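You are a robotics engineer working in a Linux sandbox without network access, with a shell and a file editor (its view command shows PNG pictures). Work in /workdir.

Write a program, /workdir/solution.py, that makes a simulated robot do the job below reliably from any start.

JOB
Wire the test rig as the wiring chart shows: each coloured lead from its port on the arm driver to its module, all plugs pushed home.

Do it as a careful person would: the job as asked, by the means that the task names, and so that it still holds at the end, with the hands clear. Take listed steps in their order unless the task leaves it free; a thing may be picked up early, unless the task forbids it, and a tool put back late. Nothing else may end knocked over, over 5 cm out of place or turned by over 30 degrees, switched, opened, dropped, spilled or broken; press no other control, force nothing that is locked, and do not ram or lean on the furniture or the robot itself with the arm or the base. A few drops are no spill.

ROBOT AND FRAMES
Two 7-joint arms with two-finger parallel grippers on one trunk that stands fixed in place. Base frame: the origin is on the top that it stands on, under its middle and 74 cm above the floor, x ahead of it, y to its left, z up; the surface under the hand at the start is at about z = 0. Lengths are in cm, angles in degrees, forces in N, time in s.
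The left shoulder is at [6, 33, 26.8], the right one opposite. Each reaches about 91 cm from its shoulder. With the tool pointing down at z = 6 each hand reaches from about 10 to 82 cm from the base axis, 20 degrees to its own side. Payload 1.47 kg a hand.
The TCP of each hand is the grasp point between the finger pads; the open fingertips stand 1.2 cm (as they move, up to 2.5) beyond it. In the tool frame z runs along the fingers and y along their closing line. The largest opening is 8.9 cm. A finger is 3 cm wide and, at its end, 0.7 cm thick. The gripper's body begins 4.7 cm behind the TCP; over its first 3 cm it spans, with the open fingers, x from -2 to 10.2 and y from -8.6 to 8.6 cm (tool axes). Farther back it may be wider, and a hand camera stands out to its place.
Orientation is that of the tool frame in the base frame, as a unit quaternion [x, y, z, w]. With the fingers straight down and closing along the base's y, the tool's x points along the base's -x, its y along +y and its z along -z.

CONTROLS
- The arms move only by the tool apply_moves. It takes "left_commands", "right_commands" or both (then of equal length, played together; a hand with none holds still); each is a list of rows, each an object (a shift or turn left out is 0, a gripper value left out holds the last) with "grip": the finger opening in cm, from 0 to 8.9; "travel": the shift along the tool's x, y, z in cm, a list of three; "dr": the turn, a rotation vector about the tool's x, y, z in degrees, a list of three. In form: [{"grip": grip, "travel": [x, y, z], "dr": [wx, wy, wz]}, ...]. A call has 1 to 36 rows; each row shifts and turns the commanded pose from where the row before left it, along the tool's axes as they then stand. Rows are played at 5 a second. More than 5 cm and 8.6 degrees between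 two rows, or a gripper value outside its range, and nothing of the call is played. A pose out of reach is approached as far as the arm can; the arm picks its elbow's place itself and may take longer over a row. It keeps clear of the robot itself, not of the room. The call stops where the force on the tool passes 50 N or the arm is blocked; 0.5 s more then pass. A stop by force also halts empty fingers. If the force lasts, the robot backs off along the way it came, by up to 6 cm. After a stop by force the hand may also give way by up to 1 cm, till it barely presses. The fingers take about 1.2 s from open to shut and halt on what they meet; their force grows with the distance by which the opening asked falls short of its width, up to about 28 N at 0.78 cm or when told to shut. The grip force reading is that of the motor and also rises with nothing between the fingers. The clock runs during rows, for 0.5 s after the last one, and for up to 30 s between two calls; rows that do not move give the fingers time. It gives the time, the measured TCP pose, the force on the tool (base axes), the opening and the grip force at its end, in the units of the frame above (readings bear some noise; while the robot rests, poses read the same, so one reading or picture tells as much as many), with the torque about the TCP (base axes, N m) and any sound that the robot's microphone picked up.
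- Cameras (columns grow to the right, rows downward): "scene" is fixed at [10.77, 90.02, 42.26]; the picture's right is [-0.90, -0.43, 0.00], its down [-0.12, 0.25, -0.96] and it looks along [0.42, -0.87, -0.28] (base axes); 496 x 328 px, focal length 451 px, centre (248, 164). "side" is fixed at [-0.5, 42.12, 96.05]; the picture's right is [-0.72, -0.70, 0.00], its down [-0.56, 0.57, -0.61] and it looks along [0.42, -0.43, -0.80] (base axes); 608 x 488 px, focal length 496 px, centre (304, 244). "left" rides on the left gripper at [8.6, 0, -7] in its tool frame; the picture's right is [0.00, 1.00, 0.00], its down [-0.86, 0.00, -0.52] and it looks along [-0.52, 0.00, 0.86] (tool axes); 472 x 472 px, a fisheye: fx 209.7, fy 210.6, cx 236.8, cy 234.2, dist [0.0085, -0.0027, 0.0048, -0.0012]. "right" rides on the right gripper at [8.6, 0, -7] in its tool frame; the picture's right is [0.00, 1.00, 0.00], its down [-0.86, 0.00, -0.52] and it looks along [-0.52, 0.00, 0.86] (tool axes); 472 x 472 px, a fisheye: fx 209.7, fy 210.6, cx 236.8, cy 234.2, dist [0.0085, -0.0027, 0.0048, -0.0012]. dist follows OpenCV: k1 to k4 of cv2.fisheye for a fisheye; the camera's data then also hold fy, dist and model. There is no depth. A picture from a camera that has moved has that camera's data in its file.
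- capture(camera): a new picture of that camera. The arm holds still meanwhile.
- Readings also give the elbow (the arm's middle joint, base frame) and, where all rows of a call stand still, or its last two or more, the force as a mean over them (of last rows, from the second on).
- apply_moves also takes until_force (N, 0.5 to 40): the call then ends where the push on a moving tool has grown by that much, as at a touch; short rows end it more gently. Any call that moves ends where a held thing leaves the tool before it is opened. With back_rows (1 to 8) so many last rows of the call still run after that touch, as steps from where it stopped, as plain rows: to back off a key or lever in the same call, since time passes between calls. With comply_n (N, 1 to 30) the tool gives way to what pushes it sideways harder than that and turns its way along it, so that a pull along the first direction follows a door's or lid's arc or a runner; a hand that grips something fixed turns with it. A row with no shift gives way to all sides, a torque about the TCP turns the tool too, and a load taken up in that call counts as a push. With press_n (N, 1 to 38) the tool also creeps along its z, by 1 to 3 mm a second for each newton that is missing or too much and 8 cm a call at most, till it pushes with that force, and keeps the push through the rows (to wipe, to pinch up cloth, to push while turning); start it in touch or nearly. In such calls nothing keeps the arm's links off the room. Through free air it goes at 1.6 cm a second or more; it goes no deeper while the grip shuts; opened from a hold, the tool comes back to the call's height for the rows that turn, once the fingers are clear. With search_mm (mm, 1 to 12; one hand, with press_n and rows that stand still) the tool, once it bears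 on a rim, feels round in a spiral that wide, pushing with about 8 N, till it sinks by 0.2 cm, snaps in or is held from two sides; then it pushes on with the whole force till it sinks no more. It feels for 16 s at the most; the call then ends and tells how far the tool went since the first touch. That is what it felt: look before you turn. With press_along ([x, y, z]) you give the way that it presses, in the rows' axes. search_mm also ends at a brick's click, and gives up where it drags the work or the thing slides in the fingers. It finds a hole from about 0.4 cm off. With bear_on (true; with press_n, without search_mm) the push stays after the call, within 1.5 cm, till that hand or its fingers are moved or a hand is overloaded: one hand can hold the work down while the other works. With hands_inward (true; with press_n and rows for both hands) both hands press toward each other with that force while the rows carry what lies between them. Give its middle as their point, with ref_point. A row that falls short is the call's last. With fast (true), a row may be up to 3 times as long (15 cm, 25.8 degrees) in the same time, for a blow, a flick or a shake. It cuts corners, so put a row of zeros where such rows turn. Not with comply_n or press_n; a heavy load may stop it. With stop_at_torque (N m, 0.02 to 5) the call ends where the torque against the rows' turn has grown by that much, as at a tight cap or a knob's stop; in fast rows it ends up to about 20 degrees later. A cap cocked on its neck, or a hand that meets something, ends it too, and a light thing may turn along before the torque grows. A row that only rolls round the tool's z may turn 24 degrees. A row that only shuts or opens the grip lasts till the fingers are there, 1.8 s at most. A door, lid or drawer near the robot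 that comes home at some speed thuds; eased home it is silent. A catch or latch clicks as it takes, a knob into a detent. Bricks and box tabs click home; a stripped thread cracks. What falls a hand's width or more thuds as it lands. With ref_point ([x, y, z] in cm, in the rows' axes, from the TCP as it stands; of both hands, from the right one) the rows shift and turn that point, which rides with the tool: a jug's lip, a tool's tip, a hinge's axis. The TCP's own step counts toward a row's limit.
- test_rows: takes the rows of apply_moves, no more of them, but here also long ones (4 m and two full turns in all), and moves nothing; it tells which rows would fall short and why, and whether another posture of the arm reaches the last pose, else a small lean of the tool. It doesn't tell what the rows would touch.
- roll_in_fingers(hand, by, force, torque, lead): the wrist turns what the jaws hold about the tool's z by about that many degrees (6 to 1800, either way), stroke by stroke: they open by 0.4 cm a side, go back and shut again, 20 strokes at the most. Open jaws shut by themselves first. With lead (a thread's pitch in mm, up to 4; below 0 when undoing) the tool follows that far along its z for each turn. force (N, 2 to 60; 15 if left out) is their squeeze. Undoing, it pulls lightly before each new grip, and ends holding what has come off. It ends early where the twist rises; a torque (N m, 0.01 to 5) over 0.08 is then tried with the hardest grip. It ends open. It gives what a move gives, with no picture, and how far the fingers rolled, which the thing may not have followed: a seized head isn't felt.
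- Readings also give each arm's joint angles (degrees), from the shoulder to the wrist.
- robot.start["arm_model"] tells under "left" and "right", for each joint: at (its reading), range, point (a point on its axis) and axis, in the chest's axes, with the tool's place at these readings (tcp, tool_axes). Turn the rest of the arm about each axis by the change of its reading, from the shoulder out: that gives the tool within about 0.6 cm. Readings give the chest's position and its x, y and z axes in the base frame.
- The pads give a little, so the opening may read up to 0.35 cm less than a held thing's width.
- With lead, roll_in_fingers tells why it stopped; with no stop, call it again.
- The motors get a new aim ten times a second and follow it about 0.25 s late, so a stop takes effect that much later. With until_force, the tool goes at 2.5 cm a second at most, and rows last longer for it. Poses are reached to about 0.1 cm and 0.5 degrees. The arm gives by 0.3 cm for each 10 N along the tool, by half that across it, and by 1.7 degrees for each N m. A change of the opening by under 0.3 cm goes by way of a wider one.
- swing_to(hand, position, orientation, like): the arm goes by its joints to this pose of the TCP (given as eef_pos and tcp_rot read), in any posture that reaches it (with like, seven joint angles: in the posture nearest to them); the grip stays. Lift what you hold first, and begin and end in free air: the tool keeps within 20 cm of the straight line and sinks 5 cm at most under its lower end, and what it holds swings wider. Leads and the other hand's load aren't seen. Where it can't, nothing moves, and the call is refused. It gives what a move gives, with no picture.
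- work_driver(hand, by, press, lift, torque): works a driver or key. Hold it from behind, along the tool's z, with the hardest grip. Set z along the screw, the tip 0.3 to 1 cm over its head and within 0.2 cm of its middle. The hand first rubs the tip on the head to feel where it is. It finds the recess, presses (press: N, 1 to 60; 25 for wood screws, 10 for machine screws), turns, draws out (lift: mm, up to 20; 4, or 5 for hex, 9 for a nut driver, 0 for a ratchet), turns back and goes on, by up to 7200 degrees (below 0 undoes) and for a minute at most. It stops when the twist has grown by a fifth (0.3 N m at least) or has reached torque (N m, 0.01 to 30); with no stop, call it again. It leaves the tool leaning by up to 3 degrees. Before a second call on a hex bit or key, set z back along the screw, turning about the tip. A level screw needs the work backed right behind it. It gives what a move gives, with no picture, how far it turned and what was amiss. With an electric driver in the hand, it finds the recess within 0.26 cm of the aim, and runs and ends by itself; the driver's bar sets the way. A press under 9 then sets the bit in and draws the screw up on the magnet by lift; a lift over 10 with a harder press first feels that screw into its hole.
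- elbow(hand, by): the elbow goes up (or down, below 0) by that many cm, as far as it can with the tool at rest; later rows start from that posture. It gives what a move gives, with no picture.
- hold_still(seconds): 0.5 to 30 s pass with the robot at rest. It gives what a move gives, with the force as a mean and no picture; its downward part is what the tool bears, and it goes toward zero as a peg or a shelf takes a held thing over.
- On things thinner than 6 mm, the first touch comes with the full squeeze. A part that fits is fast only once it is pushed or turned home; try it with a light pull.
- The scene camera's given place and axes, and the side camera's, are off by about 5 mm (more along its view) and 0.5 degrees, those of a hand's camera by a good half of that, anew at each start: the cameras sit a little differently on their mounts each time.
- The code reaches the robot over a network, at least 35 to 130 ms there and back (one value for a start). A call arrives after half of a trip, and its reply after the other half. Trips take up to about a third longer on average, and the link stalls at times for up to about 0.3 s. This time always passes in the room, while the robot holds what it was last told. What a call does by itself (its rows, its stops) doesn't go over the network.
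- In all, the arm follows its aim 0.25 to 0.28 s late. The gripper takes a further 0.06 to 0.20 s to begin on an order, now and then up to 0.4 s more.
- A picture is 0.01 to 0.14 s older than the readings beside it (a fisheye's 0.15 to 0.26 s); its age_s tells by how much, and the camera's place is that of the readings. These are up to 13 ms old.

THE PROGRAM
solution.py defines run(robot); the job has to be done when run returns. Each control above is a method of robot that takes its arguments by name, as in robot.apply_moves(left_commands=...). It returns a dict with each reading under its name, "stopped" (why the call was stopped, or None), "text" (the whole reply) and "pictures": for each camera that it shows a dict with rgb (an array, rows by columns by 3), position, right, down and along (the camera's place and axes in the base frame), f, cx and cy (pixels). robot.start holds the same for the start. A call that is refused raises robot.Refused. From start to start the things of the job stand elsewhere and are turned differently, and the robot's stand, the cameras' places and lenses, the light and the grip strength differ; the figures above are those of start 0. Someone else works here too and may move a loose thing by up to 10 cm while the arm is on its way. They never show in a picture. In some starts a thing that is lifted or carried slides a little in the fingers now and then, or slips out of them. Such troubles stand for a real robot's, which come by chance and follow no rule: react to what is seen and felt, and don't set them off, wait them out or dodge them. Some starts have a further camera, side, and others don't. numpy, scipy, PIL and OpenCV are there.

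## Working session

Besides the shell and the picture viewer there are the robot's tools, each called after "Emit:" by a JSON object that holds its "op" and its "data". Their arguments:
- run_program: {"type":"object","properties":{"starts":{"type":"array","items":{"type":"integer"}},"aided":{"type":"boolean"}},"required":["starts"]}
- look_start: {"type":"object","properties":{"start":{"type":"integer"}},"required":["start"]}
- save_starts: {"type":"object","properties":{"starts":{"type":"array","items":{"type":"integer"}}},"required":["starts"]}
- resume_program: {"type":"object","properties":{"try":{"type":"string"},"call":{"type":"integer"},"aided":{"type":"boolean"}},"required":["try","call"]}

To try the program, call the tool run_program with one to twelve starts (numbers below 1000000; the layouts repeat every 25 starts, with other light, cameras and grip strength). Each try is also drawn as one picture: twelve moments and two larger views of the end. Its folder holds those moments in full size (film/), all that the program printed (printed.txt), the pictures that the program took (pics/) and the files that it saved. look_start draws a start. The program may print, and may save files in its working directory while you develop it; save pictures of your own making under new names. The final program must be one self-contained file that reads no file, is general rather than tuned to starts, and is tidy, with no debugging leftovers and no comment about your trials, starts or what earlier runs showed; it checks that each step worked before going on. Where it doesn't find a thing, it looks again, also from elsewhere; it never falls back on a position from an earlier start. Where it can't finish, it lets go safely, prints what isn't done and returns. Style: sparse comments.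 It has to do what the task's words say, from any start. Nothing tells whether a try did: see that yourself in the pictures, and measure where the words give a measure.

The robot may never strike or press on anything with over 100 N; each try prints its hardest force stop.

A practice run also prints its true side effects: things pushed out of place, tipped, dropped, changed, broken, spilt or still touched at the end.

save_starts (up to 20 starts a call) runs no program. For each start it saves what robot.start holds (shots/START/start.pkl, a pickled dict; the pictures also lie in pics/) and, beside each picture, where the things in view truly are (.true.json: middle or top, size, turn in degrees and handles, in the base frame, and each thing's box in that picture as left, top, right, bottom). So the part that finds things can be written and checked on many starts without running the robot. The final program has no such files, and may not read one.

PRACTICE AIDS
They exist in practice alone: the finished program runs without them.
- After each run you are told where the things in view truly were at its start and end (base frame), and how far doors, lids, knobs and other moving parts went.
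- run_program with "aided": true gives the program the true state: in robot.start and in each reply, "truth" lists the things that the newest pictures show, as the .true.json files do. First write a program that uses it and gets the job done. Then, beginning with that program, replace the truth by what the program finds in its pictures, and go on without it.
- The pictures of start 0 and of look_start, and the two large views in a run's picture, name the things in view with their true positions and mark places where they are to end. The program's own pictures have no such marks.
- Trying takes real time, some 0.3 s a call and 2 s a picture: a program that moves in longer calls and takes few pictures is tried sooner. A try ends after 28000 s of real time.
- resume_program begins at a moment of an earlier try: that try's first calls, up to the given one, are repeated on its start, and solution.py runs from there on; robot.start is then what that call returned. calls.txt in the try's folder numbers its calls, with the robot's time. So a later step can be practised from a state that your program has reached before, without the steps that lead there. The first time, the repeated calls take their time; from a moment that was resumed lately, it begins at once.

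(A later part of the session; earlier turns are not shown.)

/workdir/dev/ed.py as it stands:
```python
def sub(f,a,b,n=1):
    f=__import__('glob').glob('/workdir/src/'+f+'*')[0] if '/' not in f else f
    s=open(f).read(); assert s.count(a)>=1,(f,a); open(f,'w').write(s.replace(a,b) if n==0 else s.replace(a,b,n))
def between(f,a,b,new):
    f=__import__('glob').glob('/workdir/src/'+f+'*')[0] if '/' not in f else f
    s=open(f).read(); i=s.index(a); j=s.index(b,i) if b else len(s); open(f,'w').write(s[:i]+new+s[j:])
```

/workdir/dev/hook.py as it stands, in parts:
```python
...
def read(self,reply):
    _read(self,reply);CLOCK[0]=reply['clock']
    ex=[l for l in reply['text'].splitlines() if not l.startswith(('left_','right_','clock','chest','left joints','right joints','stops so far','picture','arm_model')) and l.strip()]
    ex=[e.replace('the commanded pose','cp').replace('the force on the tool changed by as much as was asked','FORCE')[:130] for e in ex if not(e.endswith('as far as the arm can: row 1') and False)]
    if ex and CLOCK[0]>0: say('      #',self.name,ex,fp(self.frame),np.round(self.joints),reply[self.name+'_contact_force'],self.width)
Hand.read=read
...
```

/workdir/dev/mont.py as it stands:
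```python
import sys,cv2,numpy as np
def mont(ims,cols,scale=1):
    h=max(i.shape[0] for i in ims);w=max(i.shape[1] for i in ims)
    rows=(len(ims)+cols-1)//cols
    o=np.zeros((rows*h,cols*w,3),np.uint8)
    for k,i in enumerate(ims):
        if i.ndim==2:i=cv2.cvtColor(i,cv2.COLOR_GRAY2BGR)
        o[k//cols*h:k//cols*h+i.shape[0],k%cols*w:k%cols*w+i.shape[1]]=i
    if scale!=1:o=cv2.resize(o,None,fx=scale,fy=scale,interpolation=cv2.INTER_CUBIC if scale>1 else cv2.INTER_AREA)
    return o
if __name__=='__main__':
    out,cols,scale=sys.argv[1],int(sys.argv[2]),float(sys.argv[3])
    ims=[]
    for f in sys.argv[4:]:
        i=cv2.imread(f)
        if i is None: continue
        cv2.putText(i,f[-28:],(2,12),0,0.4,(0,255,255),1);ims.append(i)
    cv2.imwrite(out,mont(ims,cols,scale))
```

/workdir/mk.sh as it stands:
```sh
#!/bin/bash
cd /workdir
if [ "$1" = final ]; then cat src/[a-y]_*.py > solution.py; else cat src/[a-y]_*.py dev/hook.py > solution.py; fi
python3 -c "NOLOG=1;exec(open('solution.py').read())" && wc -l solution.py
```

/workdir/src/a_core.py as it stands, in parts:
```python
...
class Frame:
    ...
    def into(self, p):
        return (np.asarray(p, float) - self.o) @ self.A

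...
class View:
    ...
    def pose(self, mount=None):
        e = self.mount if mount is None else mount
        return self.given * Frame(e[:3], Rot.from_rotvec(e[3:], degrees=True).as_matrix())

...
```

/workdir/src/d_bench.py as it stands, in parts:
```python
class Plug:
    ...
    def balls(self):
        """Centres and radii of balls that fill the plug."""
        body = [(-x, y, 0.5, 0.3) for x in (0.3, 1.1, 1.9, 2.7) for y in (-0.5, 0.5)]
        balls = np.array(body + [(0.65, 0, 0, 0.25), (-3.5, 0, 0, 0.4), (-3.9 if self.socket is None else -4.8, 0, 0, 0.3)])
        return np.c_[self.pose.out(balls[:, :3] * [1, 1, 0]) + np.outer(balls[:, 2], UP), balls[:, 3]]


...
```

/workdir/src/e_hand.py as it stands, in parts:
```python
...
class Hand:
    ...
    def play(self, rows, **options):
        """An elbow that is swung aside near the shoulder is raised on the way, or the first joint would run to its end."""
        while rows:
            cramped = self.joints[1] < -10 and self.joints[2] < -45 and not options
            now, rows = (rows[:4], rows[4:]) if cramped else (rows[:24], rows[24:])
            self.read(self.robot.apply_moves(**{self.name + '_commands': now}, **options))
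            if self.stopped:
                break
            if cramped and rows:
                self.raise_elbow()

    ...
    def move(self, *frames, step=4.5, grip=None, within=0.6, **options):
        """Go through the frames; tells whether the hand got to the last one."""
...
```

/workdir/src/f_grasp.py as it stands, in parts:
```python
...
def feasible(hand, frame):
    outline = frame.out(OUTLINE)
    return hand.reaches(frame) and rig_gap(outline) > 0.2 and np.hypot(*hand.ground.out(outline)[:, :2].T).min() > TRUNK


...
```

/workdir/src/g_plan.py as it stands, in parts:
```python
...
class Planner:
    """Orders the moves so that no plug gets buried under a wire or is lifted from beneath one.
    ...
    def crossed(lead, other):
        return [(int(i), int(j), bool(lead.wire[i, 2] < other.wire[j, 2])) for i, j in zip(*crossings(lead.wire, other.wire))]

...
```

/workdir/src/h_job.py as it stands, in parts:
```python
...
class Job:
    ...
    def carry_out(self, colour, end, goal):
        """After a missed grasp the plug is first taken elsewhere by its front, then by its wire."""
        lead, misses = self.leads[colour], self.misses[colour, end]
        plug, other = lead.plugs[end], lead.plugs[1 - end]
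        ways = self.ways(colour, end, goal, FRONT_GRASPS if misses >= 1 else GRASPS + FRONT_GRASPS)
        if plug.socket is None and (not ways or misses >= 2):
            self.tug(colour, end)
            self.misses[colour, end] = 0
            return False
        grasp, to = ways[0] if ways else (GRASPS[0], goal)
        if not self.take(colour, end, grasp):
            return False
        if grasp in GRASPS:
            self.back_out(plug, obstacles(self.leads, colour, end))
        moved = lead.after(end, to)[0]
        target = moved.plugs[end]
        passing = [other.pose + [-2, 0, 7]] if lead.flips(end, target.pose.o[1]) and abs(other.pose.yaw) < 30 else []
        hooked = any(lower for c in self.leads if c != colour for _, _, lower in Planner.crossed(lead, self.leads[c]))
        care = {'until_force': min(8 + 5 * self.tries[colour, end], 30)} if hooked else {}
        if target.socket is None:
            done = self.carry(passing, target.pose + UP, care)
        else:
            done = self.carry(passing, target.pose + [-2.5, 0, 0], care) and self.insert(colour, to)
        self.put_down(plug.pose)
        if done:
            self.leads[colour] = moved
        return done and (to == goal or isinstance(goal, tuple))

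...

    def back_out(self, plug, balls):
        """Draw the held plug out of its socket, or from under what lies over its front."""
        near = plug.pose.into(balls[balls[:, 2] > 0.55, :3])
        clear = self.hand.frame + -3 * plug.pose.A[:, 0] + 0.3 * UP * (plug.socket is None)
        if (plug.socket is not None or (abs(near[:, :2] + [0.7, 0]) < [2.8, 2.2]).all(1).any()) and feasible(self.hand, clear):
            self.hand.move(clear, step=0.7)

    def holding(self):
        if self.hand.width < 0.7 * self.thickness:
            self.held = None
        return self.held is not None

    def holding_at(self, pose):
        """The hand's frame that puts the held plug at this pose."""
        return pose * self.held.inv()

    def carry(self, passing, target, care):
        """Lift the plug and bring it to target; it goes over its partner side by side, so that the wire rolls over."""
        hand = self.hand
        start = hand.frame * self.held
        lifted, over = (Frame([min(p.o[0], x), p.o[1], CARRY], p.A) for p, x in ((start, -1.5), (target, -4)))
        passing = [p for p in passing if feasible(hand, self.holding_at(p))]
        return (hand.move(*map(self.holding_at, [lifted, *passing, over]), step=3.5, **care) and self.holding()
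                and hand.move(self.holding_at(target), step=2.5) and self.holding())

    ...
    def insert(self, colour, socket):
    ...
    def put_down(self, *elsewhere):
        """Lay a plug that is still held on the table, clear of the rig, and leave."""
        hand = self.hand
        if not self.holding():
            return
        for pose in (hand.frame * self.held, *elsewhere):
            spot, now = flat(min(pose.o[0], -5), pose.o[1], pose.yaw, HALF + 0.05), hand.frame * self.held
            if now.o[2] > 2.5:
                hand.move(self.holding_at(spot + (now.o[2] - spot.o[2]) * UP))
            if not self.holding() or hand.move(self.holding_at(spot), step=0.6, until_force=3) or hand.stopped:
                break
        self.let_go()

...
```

Emit:
{"op": "resume_program", "data": {"try": "028_start456", "call": 128, "aided": true}}

```text
start 456: the program ran to its end; ended at 240 s after 4 calls; force stops 0; side effects: rig yellow lead is still touched; picture: runs/029_start456/film.png
truly, at the start (base frame, cm): yellow lead middle [32.7, 0.3, 0.3]; yellow plug middle [44.9, 0.7, 0.8], turned -106.0 degrees; yellow plug middle [42.9, -6.2, 0.8], turned -106.0 degrees; red lead middle [18.9, 0.8, 0.4]; red plug middle [31.1, 0.5, 0.8], turned -108.0 degrees; red plug middle [28.7, -6.3, 0.8], turned -109.0 degrees; green lead middle [29.2, 27.2, 0.3]; green plug middle [41.3, 28.9, 0.8], turned -100.0 degrees; green plug middle [40.2, 21.7, 0.8], turned -100.0 degrees; blue lead middle [28.2, 13.5, 0.3]; blue plug middle [40.1, 16.0, 0.8], turned -95.0 degrees; blue plug middle [39.5, 8.9, 0.8], turned -95.0 degrees; rubber pad middle [35.0, -30.8, 1.4], turned -90.0 degrees; thumb nut middle [26.7, -30.8, 1.5], turned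 -90.0 degrees; folded red t-shirt middle [29.0, 53.8, 3.1], turned -89.0 degrees; clamp plate middle [43.0, -37.0, 2.3], turned -90.0 degrees
truly, at the end (base frame, cm): yellow lead middle [34.3, 4.7, 1.5]; yellow plug middle [45.9, 13.9, 4.1], turned -90.0 degrees; yellow plug middle [44.2, -5.7, 0.8], turned -107.0 degrees; red lead middle [21.0, 9.2, 0.4]; red plug middle [31.1, 21.7, 0.8], turned -59.0 degrees; red plug middle [29.9, -4.7, 0.8], turned -136.0 degrees; green lead middle [29.2, 27.3, 0.3]; green plug middle [41.3, 28.9, 0.8], turned -100.0 degrees; green plug middle [40.0, 21.8, 0.8], turned -102.0 degrees; blue lead middle [28.2, 13.5, 0.3]; blue plug middle [40.1, 16.0, 0.8], turned -95.0 degrees; blue plug middle [39.5, 8.9, 0.8], turned -95.0 degrees; relay middle [35.0, -44.0, 2.4], turned -90.0 degrees; vacuum pump middle [35.0, -37.8, 3.8], turned -90.0 degrees; clamp plate middle [43.0, -37.0, 2.3], turned -90.0 degrees; thumb nut middle [26.7, -30.8, 1.5], turned -90.0 degrees
clock: 238.1
left_eef_pos: [28.36, 0.97, 3.04]
left_tcp_rot: [0.241, 0.97, 0.0, -0.014]
left_contact_force: [0.2, -0.4, -0.2]
left_ft_torque: [-0.01, 0.01, 0.01]
left_width: 0.28
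left_finger_force: 24.6
left_joint angles: [47.0, 8.7, 7.5, 144.6, -0.2, 27.8, -153.3]
left_elbow: [11.8, 25.4, 54.91]
right_eef_pos: [35.95, -46.03, 31.91]
right_tcp_rot: [0.259, 0.966, -0.001, -0.001]
right_contact_force: [-0.5, 0.2, -0.4]
right_ft_torque: [-0.02, -0.03, 0.0]
right_width: 8.9
right_finger_force: 0.1
right_joint angles: [14.1, -34.7, -27.8, 129.0, -15.6, 82.9, -157.4]
right_elbow: [-5.88, -38.73, 53.5]
left joints allow a turn about the tool's z of: [20.0, -340.0]
chest position: [-0.0, -0.01, 26.81]
chest axes: [[1.0, 0.0, 0.0], [0.0, 1.0, 0.0], [0.0, 0.0, 1.0]]
heard: pop
clock: 240.0
left_eef_pos: [28.39, 0.94, 3.06]
left_tcp_rot: [0.241, 0.97, -0.002, -0.012]
left_contact_force: [-0.1, -0.5, -0.7]
left_mean force: [-0.08, 0.2, -0.14]
left_ft_torque: [0.02, 0.03, 0.0]
left_width: 0.28
left_finger_force: 24.9
left_joint angles: [47.0, 8.7, 7.5, 144.6, -0.3, 27.7, -153.2]
left_elbow: [11.8, 25.4, 54.91]
right_eef_pos: [35.95, -46.03, 31.91]
right_tcp_rot: [0.259, 0.966, -0.001, -0.001]
right_contact_force: [-0.6, 0.7, -1.0]
right_mean force: [0.27, 0.23, 0.13]
right_ft_torque: [0.02, 0.05, 0.0]
right_width: 8.9
right_finger_force: 0.0
right_joint angles: [14.1, -34.7, -27.9, 129.0, -15.6, 82.9, -157.4]
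right_elbow: [-5.88, -38.73, 53.5]
chest position: [-0.0, -0.01, 26.81]
chest axes: [[1.0, 0.0, 0.0], [0.0, 1.0, 0.0], [0.0, 0.0, 1.0]]
```

```bash
cd /workdir && ls runs/029_start456/pics runs/029_start456/film; cat > /tmp/q.py <<'E'
import cv2,glob,sys
sys.path.insert(0,'dev')
from mont import mont
import numpy as np
fs=['runs/028_start456/pics/142_left.png','runs/028_start456/film/11_236s.png']+sorted(glob.glob('runs/029_start456/pics/*.png'))[-3:]
ims=[cv2.imread(f) for f in fs]
print(fs,[i.shape for i in ims])
ims=[cv2.resize(i,(int(i.shape[1]*700/i.shape[0]),700)) for i in ims]
W=max(i.shape[1] for i in ims)
a=np.hstack(ims[:2]);b=np.hstack(ims[2:4])
W=max(a.shape[1],b.shape[1])
cv2.imwrite('v/t.png',np.vstack([np.pad(x,((0,0),(0,W-x.shape[1]),(0,0))) for x in (a,b)]))
E
python3 /tmp/q.py
```

```text
runs/029_start456/film:
00_0s.png
01_11s.png
02_30s.png
03_43s.png
04_84s.png
05_101s.png
06_130s.png
07_155s.png
08_178s.png
09_198s.png
10_237s.png
11_240s.png

runs/029_start456/pics:
154_left.json
154_left.png
155_scene.json
155_scene.png
156_side.json
156_side.png
['runs/028_start456/pics/142_left.png', 'runs/028_start456/film/11_236s.png', 'runs/029_start456/pics/154_left.png', 'runs/029_start456/pics/155_scene.png', 'runs/029_start456/pics/156_side.png'] [(472, 472, 3), (400, 640, 3), (472, 472, 3), (328, 496, 3), (488, 608, 3)]
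```

View /workdir/v/t.png

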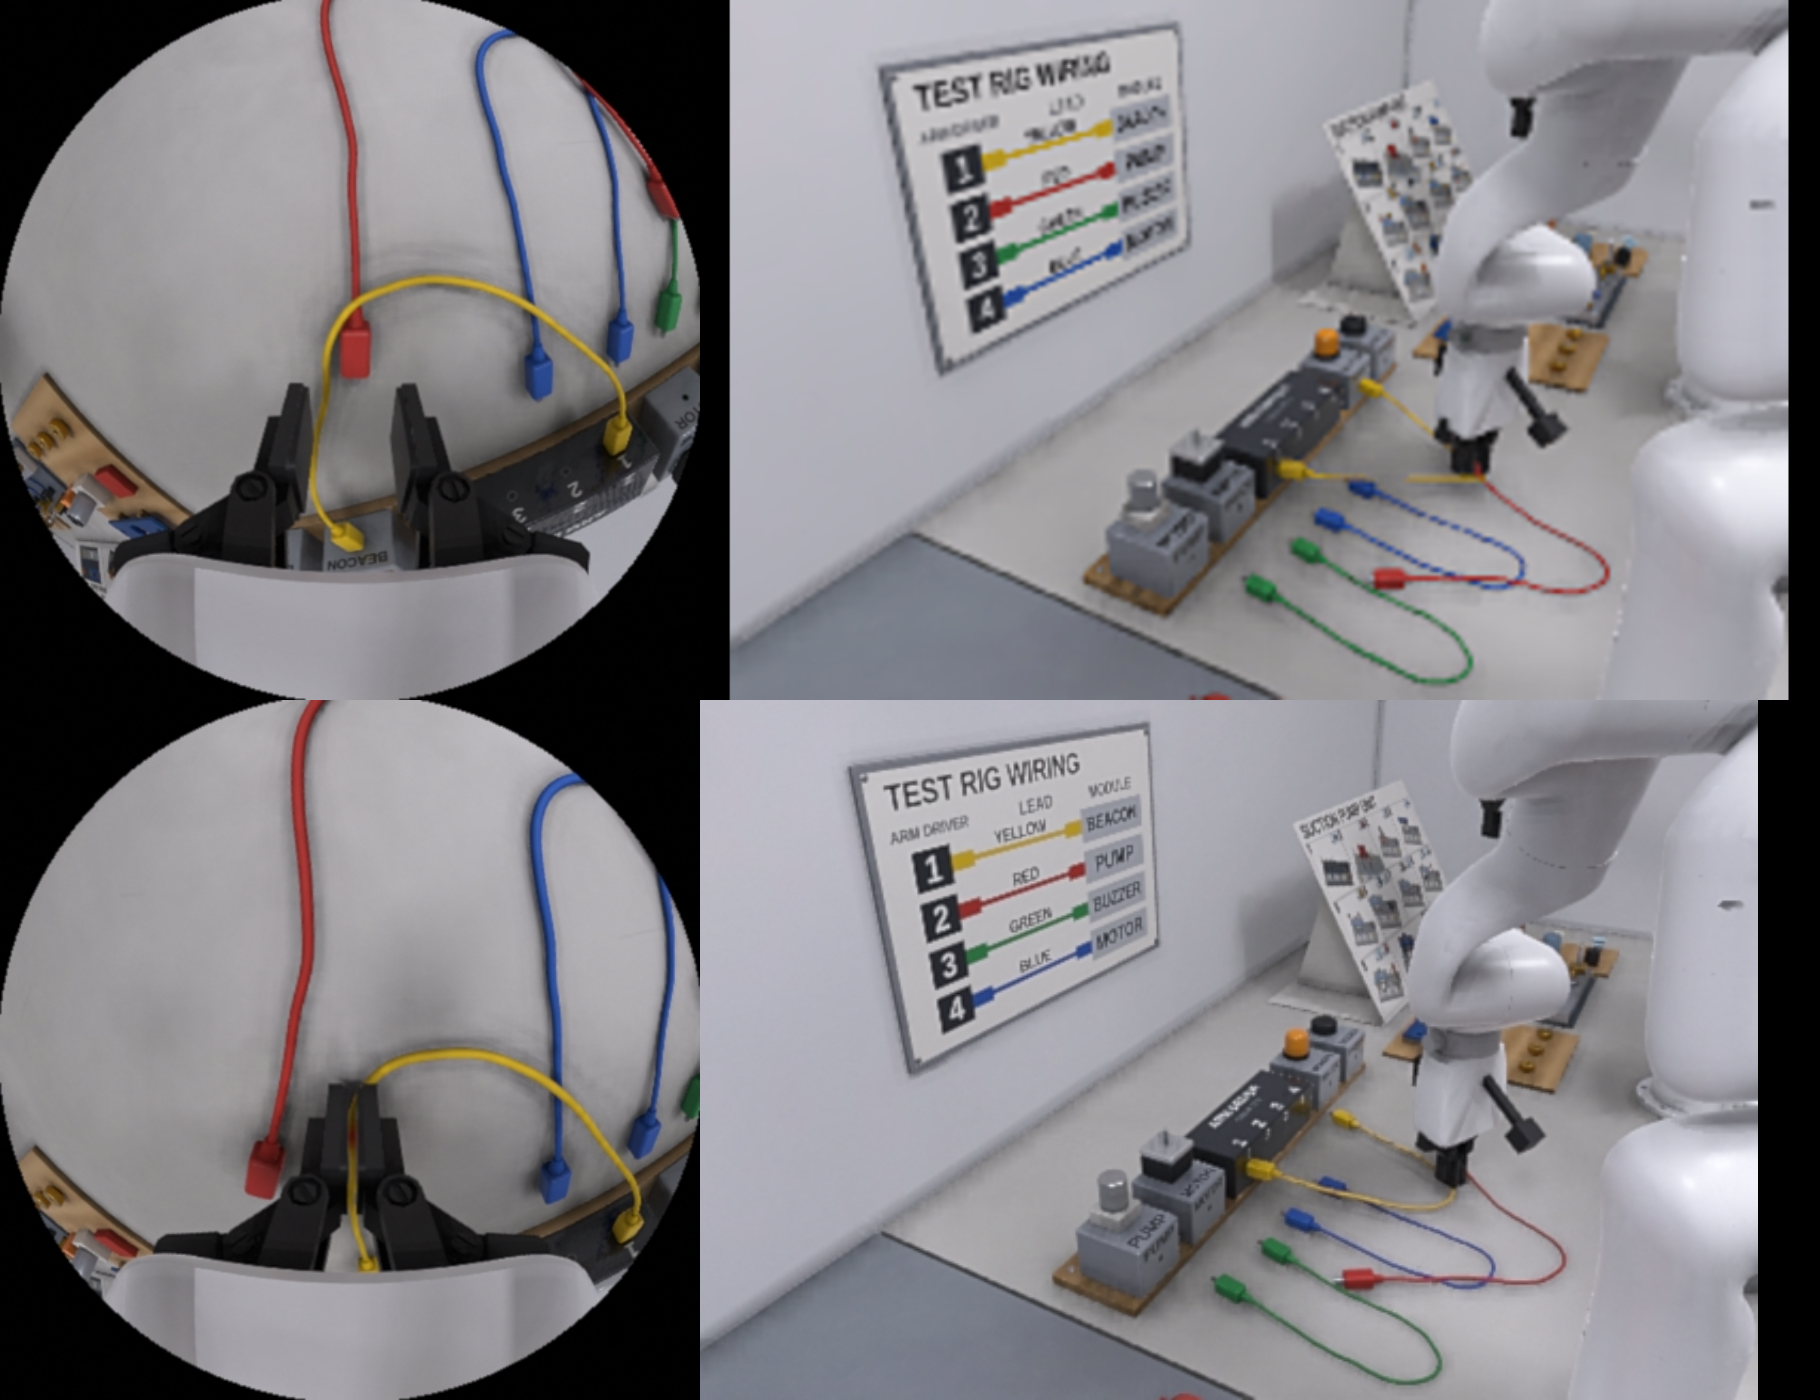

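```bash
cd /workdir && cat > /tmp/e.py <<'E'
exec(open('dev/ed.py').read())
between('h','    def back_out(self','    def holding(self','''    def back_out(self, plug, balls):
        """Draw the held plug out of its socket, or from under what lies over its front unless that pulls a wire taut."""
        hand, start, loose = self.hand, self.hand.frame, plug.socket is None
        near = plug.pose.into(balls[balls[:, 2] > 0.55, :3])
        clear = start + -3 * plug.pose.A[:, 0] + 0.3 * UP * loose
        if (not loose or (abs(near[:, :2] + [0.7, 0]) < [2.8, 2.2]).all(1).any()) and feasible(hand, clear):
            if not hand.move(clear, step=0.3, until_force=2.5 if loose else 35):
                hand.move(start + 0.3 * UP * loose)

''')
sub('h','''        hooked = any(lower for c in self.leads if c != colour for _, _, lower in Planner.crossed(lead, self.leads[c]))
        care = {'until_force': min(8 + 5 * self.tries[colour, end], 30)} if hooked else {}
''','''        pull = min(3 + 4 * self.tries[colour, end], 20)
''')
sub('h','target.pose + UP, care)','target.pose + UP, pull)')
sub('h','[-2.5, 0, 0], care)','[-2.5, 0, 0], pull)')
sub('h','def carry(self, passing, target, care):','def carry(self, passing, target, pull):')
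sub('h','''[lifted, *passing, over]), step=3.5, **care) and self.holding()
                and hand.move(self.holding_at(target), step=2.5) and self.holding())''','''[lifted, *passing, over, target]), until_force=pull) and self.holding())''')
sub('h','''        return (hand.move(*map(self.holding_at, [lifted, *passing, over, target]), until_force=pull) and self.holding())''','''        return hand.move(*map(self.holding_at, [lifted, *passing, over, target]), until_force=pull) and self.holding()''')
sub('h','''                hand.move(self.holding_at(spot + (now.o[2] - spot.o[2]) * UP))''','''                hand.move(self.holding_at(spot + (now.o[2] - spot.o[2]) * UP), until_force=5)''')
sub('e',"self.joints[2] < -45 and not options","self.joints[2] < -45 and 'press_n' not in options")
sub('/workdir/dev/hook.py',"    if ex and CLOCK[0]>0:","""    if np.linalg.norm(self.force)>5 and not any('since the first' in e for e in ex): ex.append('LOAD '+'/'.join(f.name for f in traceback.extract_stack()[-7:-1] if f.name not in('w','play','move')))
    if ex and CLOCK[0]>0:""")
E
python3 /tmp/e.py; cat dev/sum.sh; for r in runs/026_* runs/028_*; do grep -h "FORCE" $r/log.txt | grep -v "row 2" | cut -c1-200; done | awk '{print}' | tail -40
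```

```text
#!/bin/bash
for d in /workdir/runs/$1*; do echo "## $d $(tail -1 $d/printed.txt)"; python3 - $d/log.txt ${2:-190} <<'P'
import sys,re
line='';W=int(sys.argv[2]);last=''
for l in open(sys.argv[1]):
    l=l.rstrip();t=l[:10].split('/')[-1].strip();r=l[10:].strip()
    if l.startswith('        ') and '#' not in l[:20]: continue
    m=re.search(r"===== \('(\w)\w+', (\d), (.*)\) (\w+)",l)
    if m:
        line+=' %s%s>%s%s'%(m[1],m[2],m[3].replace(' ',''),'' if m[4]=='True' else '!');continue
    if re.search(r'find_rig|read_chart \{|adjust|fit_plug|check_hold True|take True|carry True|press 1|insert True|__init__ S\d+ True|heard: snap|ways \[\(\(1.95, 0, -0.3, 0\)|straighten|improve',l):
        if 'improve' in l and not last: last=1;print('  ',r[:W])
        if '__init__' in l: line+=' '+r.split()[1]
        continue
    if line: print('  ',line);line=''
    r=r.replace('left hand out of reach, approached as far as the arm can','OOR').replace("; cp now lies on the row's line, as far along as the tool got",'').replace('stopped in row ','stop').replace(' (left hand)','')
    print(t,re.sub(' +',' ',r)[:W])
print('  ',line,'end',t)
P
done
 286/ 89.5       # left ["stopped in row 6 (left hand): FORCE; cp now lies on the row's line, as far along as the tool got"] (-3.98 10.37 3.33 y3 p-0.2) [  20.    4.    6.  151.   -1.   26. -150.] [-0
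 587/298.5       # left ["stopped in row 6 (left hand): FORCE; cp now lies on the row's line, as far along as the tool got"] (-7.36 18.79 2.53 y48 p0.0) [   9.   -4.    5.  164.    1.   21. -119.] [-1
 522/279.5       # left ["stopped in row 4 (left hand): FORCE; cp now lies on the row's line, as far along as the tool got"] (-9.29 -14.29 2.91 y-39 p0.0) [  26.   25.   30.  124.  -21.   35. -148.] [
 725/419.7       # left ["stopped in row 4 (left hand): FORCE; cp now lies on the row's line, as far along as the tool got"] (-11.20 -11.40 2.95 y-49 p-0.2) [  50.   17.    6.  132.   -4.   30. -171.]
 969/609.2       # left ["stopped in row 4 (left hand): FORCE; cp now lies on the row's line, as far along as the tool got"] (-8.37 -7.89 3.58 y-34 p0.2) [  32.   15.   18.  135.   -9.   31. -157.] [1
1014/650.6       # left ["stopped in row 5 (left hand): FORCE; cp now lies on the row's line, as far along as the tool got"] (-10.38 -11.55 4.07 y-59 p0.1) [  -7.   36.   63.  128.  -48.   45. -150.] 
1223/823.8       # left ["stopped in row 3 (left hand): FORCE; cp now lies on the row's line, as far along as the tool got"] (-16.88 7.13 3.63 y-24 p0.1) [  34.  -13.   12.  169.    7.   24. -165.] [-
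1308/898.2       # left ["stopped in row 4 (left hand): FORCE; cp now lies on the row's line, as far along as the tool got"] (-16.30 6.03 3.57 y-23 p0.0) [  60.  -10.  -18.  166.   -8.   24. -153.] [0
1431/1001.3       # left ["stopped in row 5 (left hand): FORCE; cp now lies on the row's line, as far along as the tool got"] (-6.26 -2.44 3.54 y0 p-13.0) [  58.   17.  -18.  130.   19.   45. -154.] [
 860/437.7       # left ["stopped in row 4 (left hand): FORCE; cp now lies on the row's line, as far along as the tool got"] (-16.58 5.20 3.66 y-4 p0.2) [  17.  -11.   33.  166.   14.   25. -147.] [0.
 785/401.5       # left ["stopped in row 3 (left hand): FORCE; cp now lies on the row's line, as far along as the tool got"] (-19.86 18.00 3.25 y70 p-0.2) [ 21. -25. -20. 179. -19.  26. -91.] [-0.5, -
 596/291.1       # left ["stopped in row 4 (left hand): FORCE; cp now lies on the row's line, as far along as the tool got"] (-20.16 -6.71 3.05 y37 p14.9) [ 22.  11.  45. 145. -38.  38. -43.] [-0.1, -
 835/446.9       # left ["stopped in row 5 (left hand): FORCE; cp now lies on the row's line, as far along as the tool got"] (-7.20 24.53 3.22 y-0 p26.0) [  -4.    4.  -10.  172.  -17.  -22. -176.] [0
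```

```bash
cd /workdir && ./mk.sh && sed -n '/def carry(self/,/def check_hold/p' src/h_job.py
```

```text
1510 solution.py
    def carry(self, passing, target, pull):
        """Lift the plug and bring it to target; it goes over its partner side by side, so that the wire rolls over."""
        hand = self.hand
        start = hand.frame * self.held
        lifted, over = (Frame([min(p.o[0], x), p.o[1], CARRY], p.A) for p, x in ((start, -1.5), (target, -4)))
        passing = [p for p in passing if feasible(hand, self.holding_at(p))]
        return hand.move(*map(self.holding_at, [lifted, *passing, over, target]), until_force=pull) and self.holding()

    def check_hold(self, colour):
```

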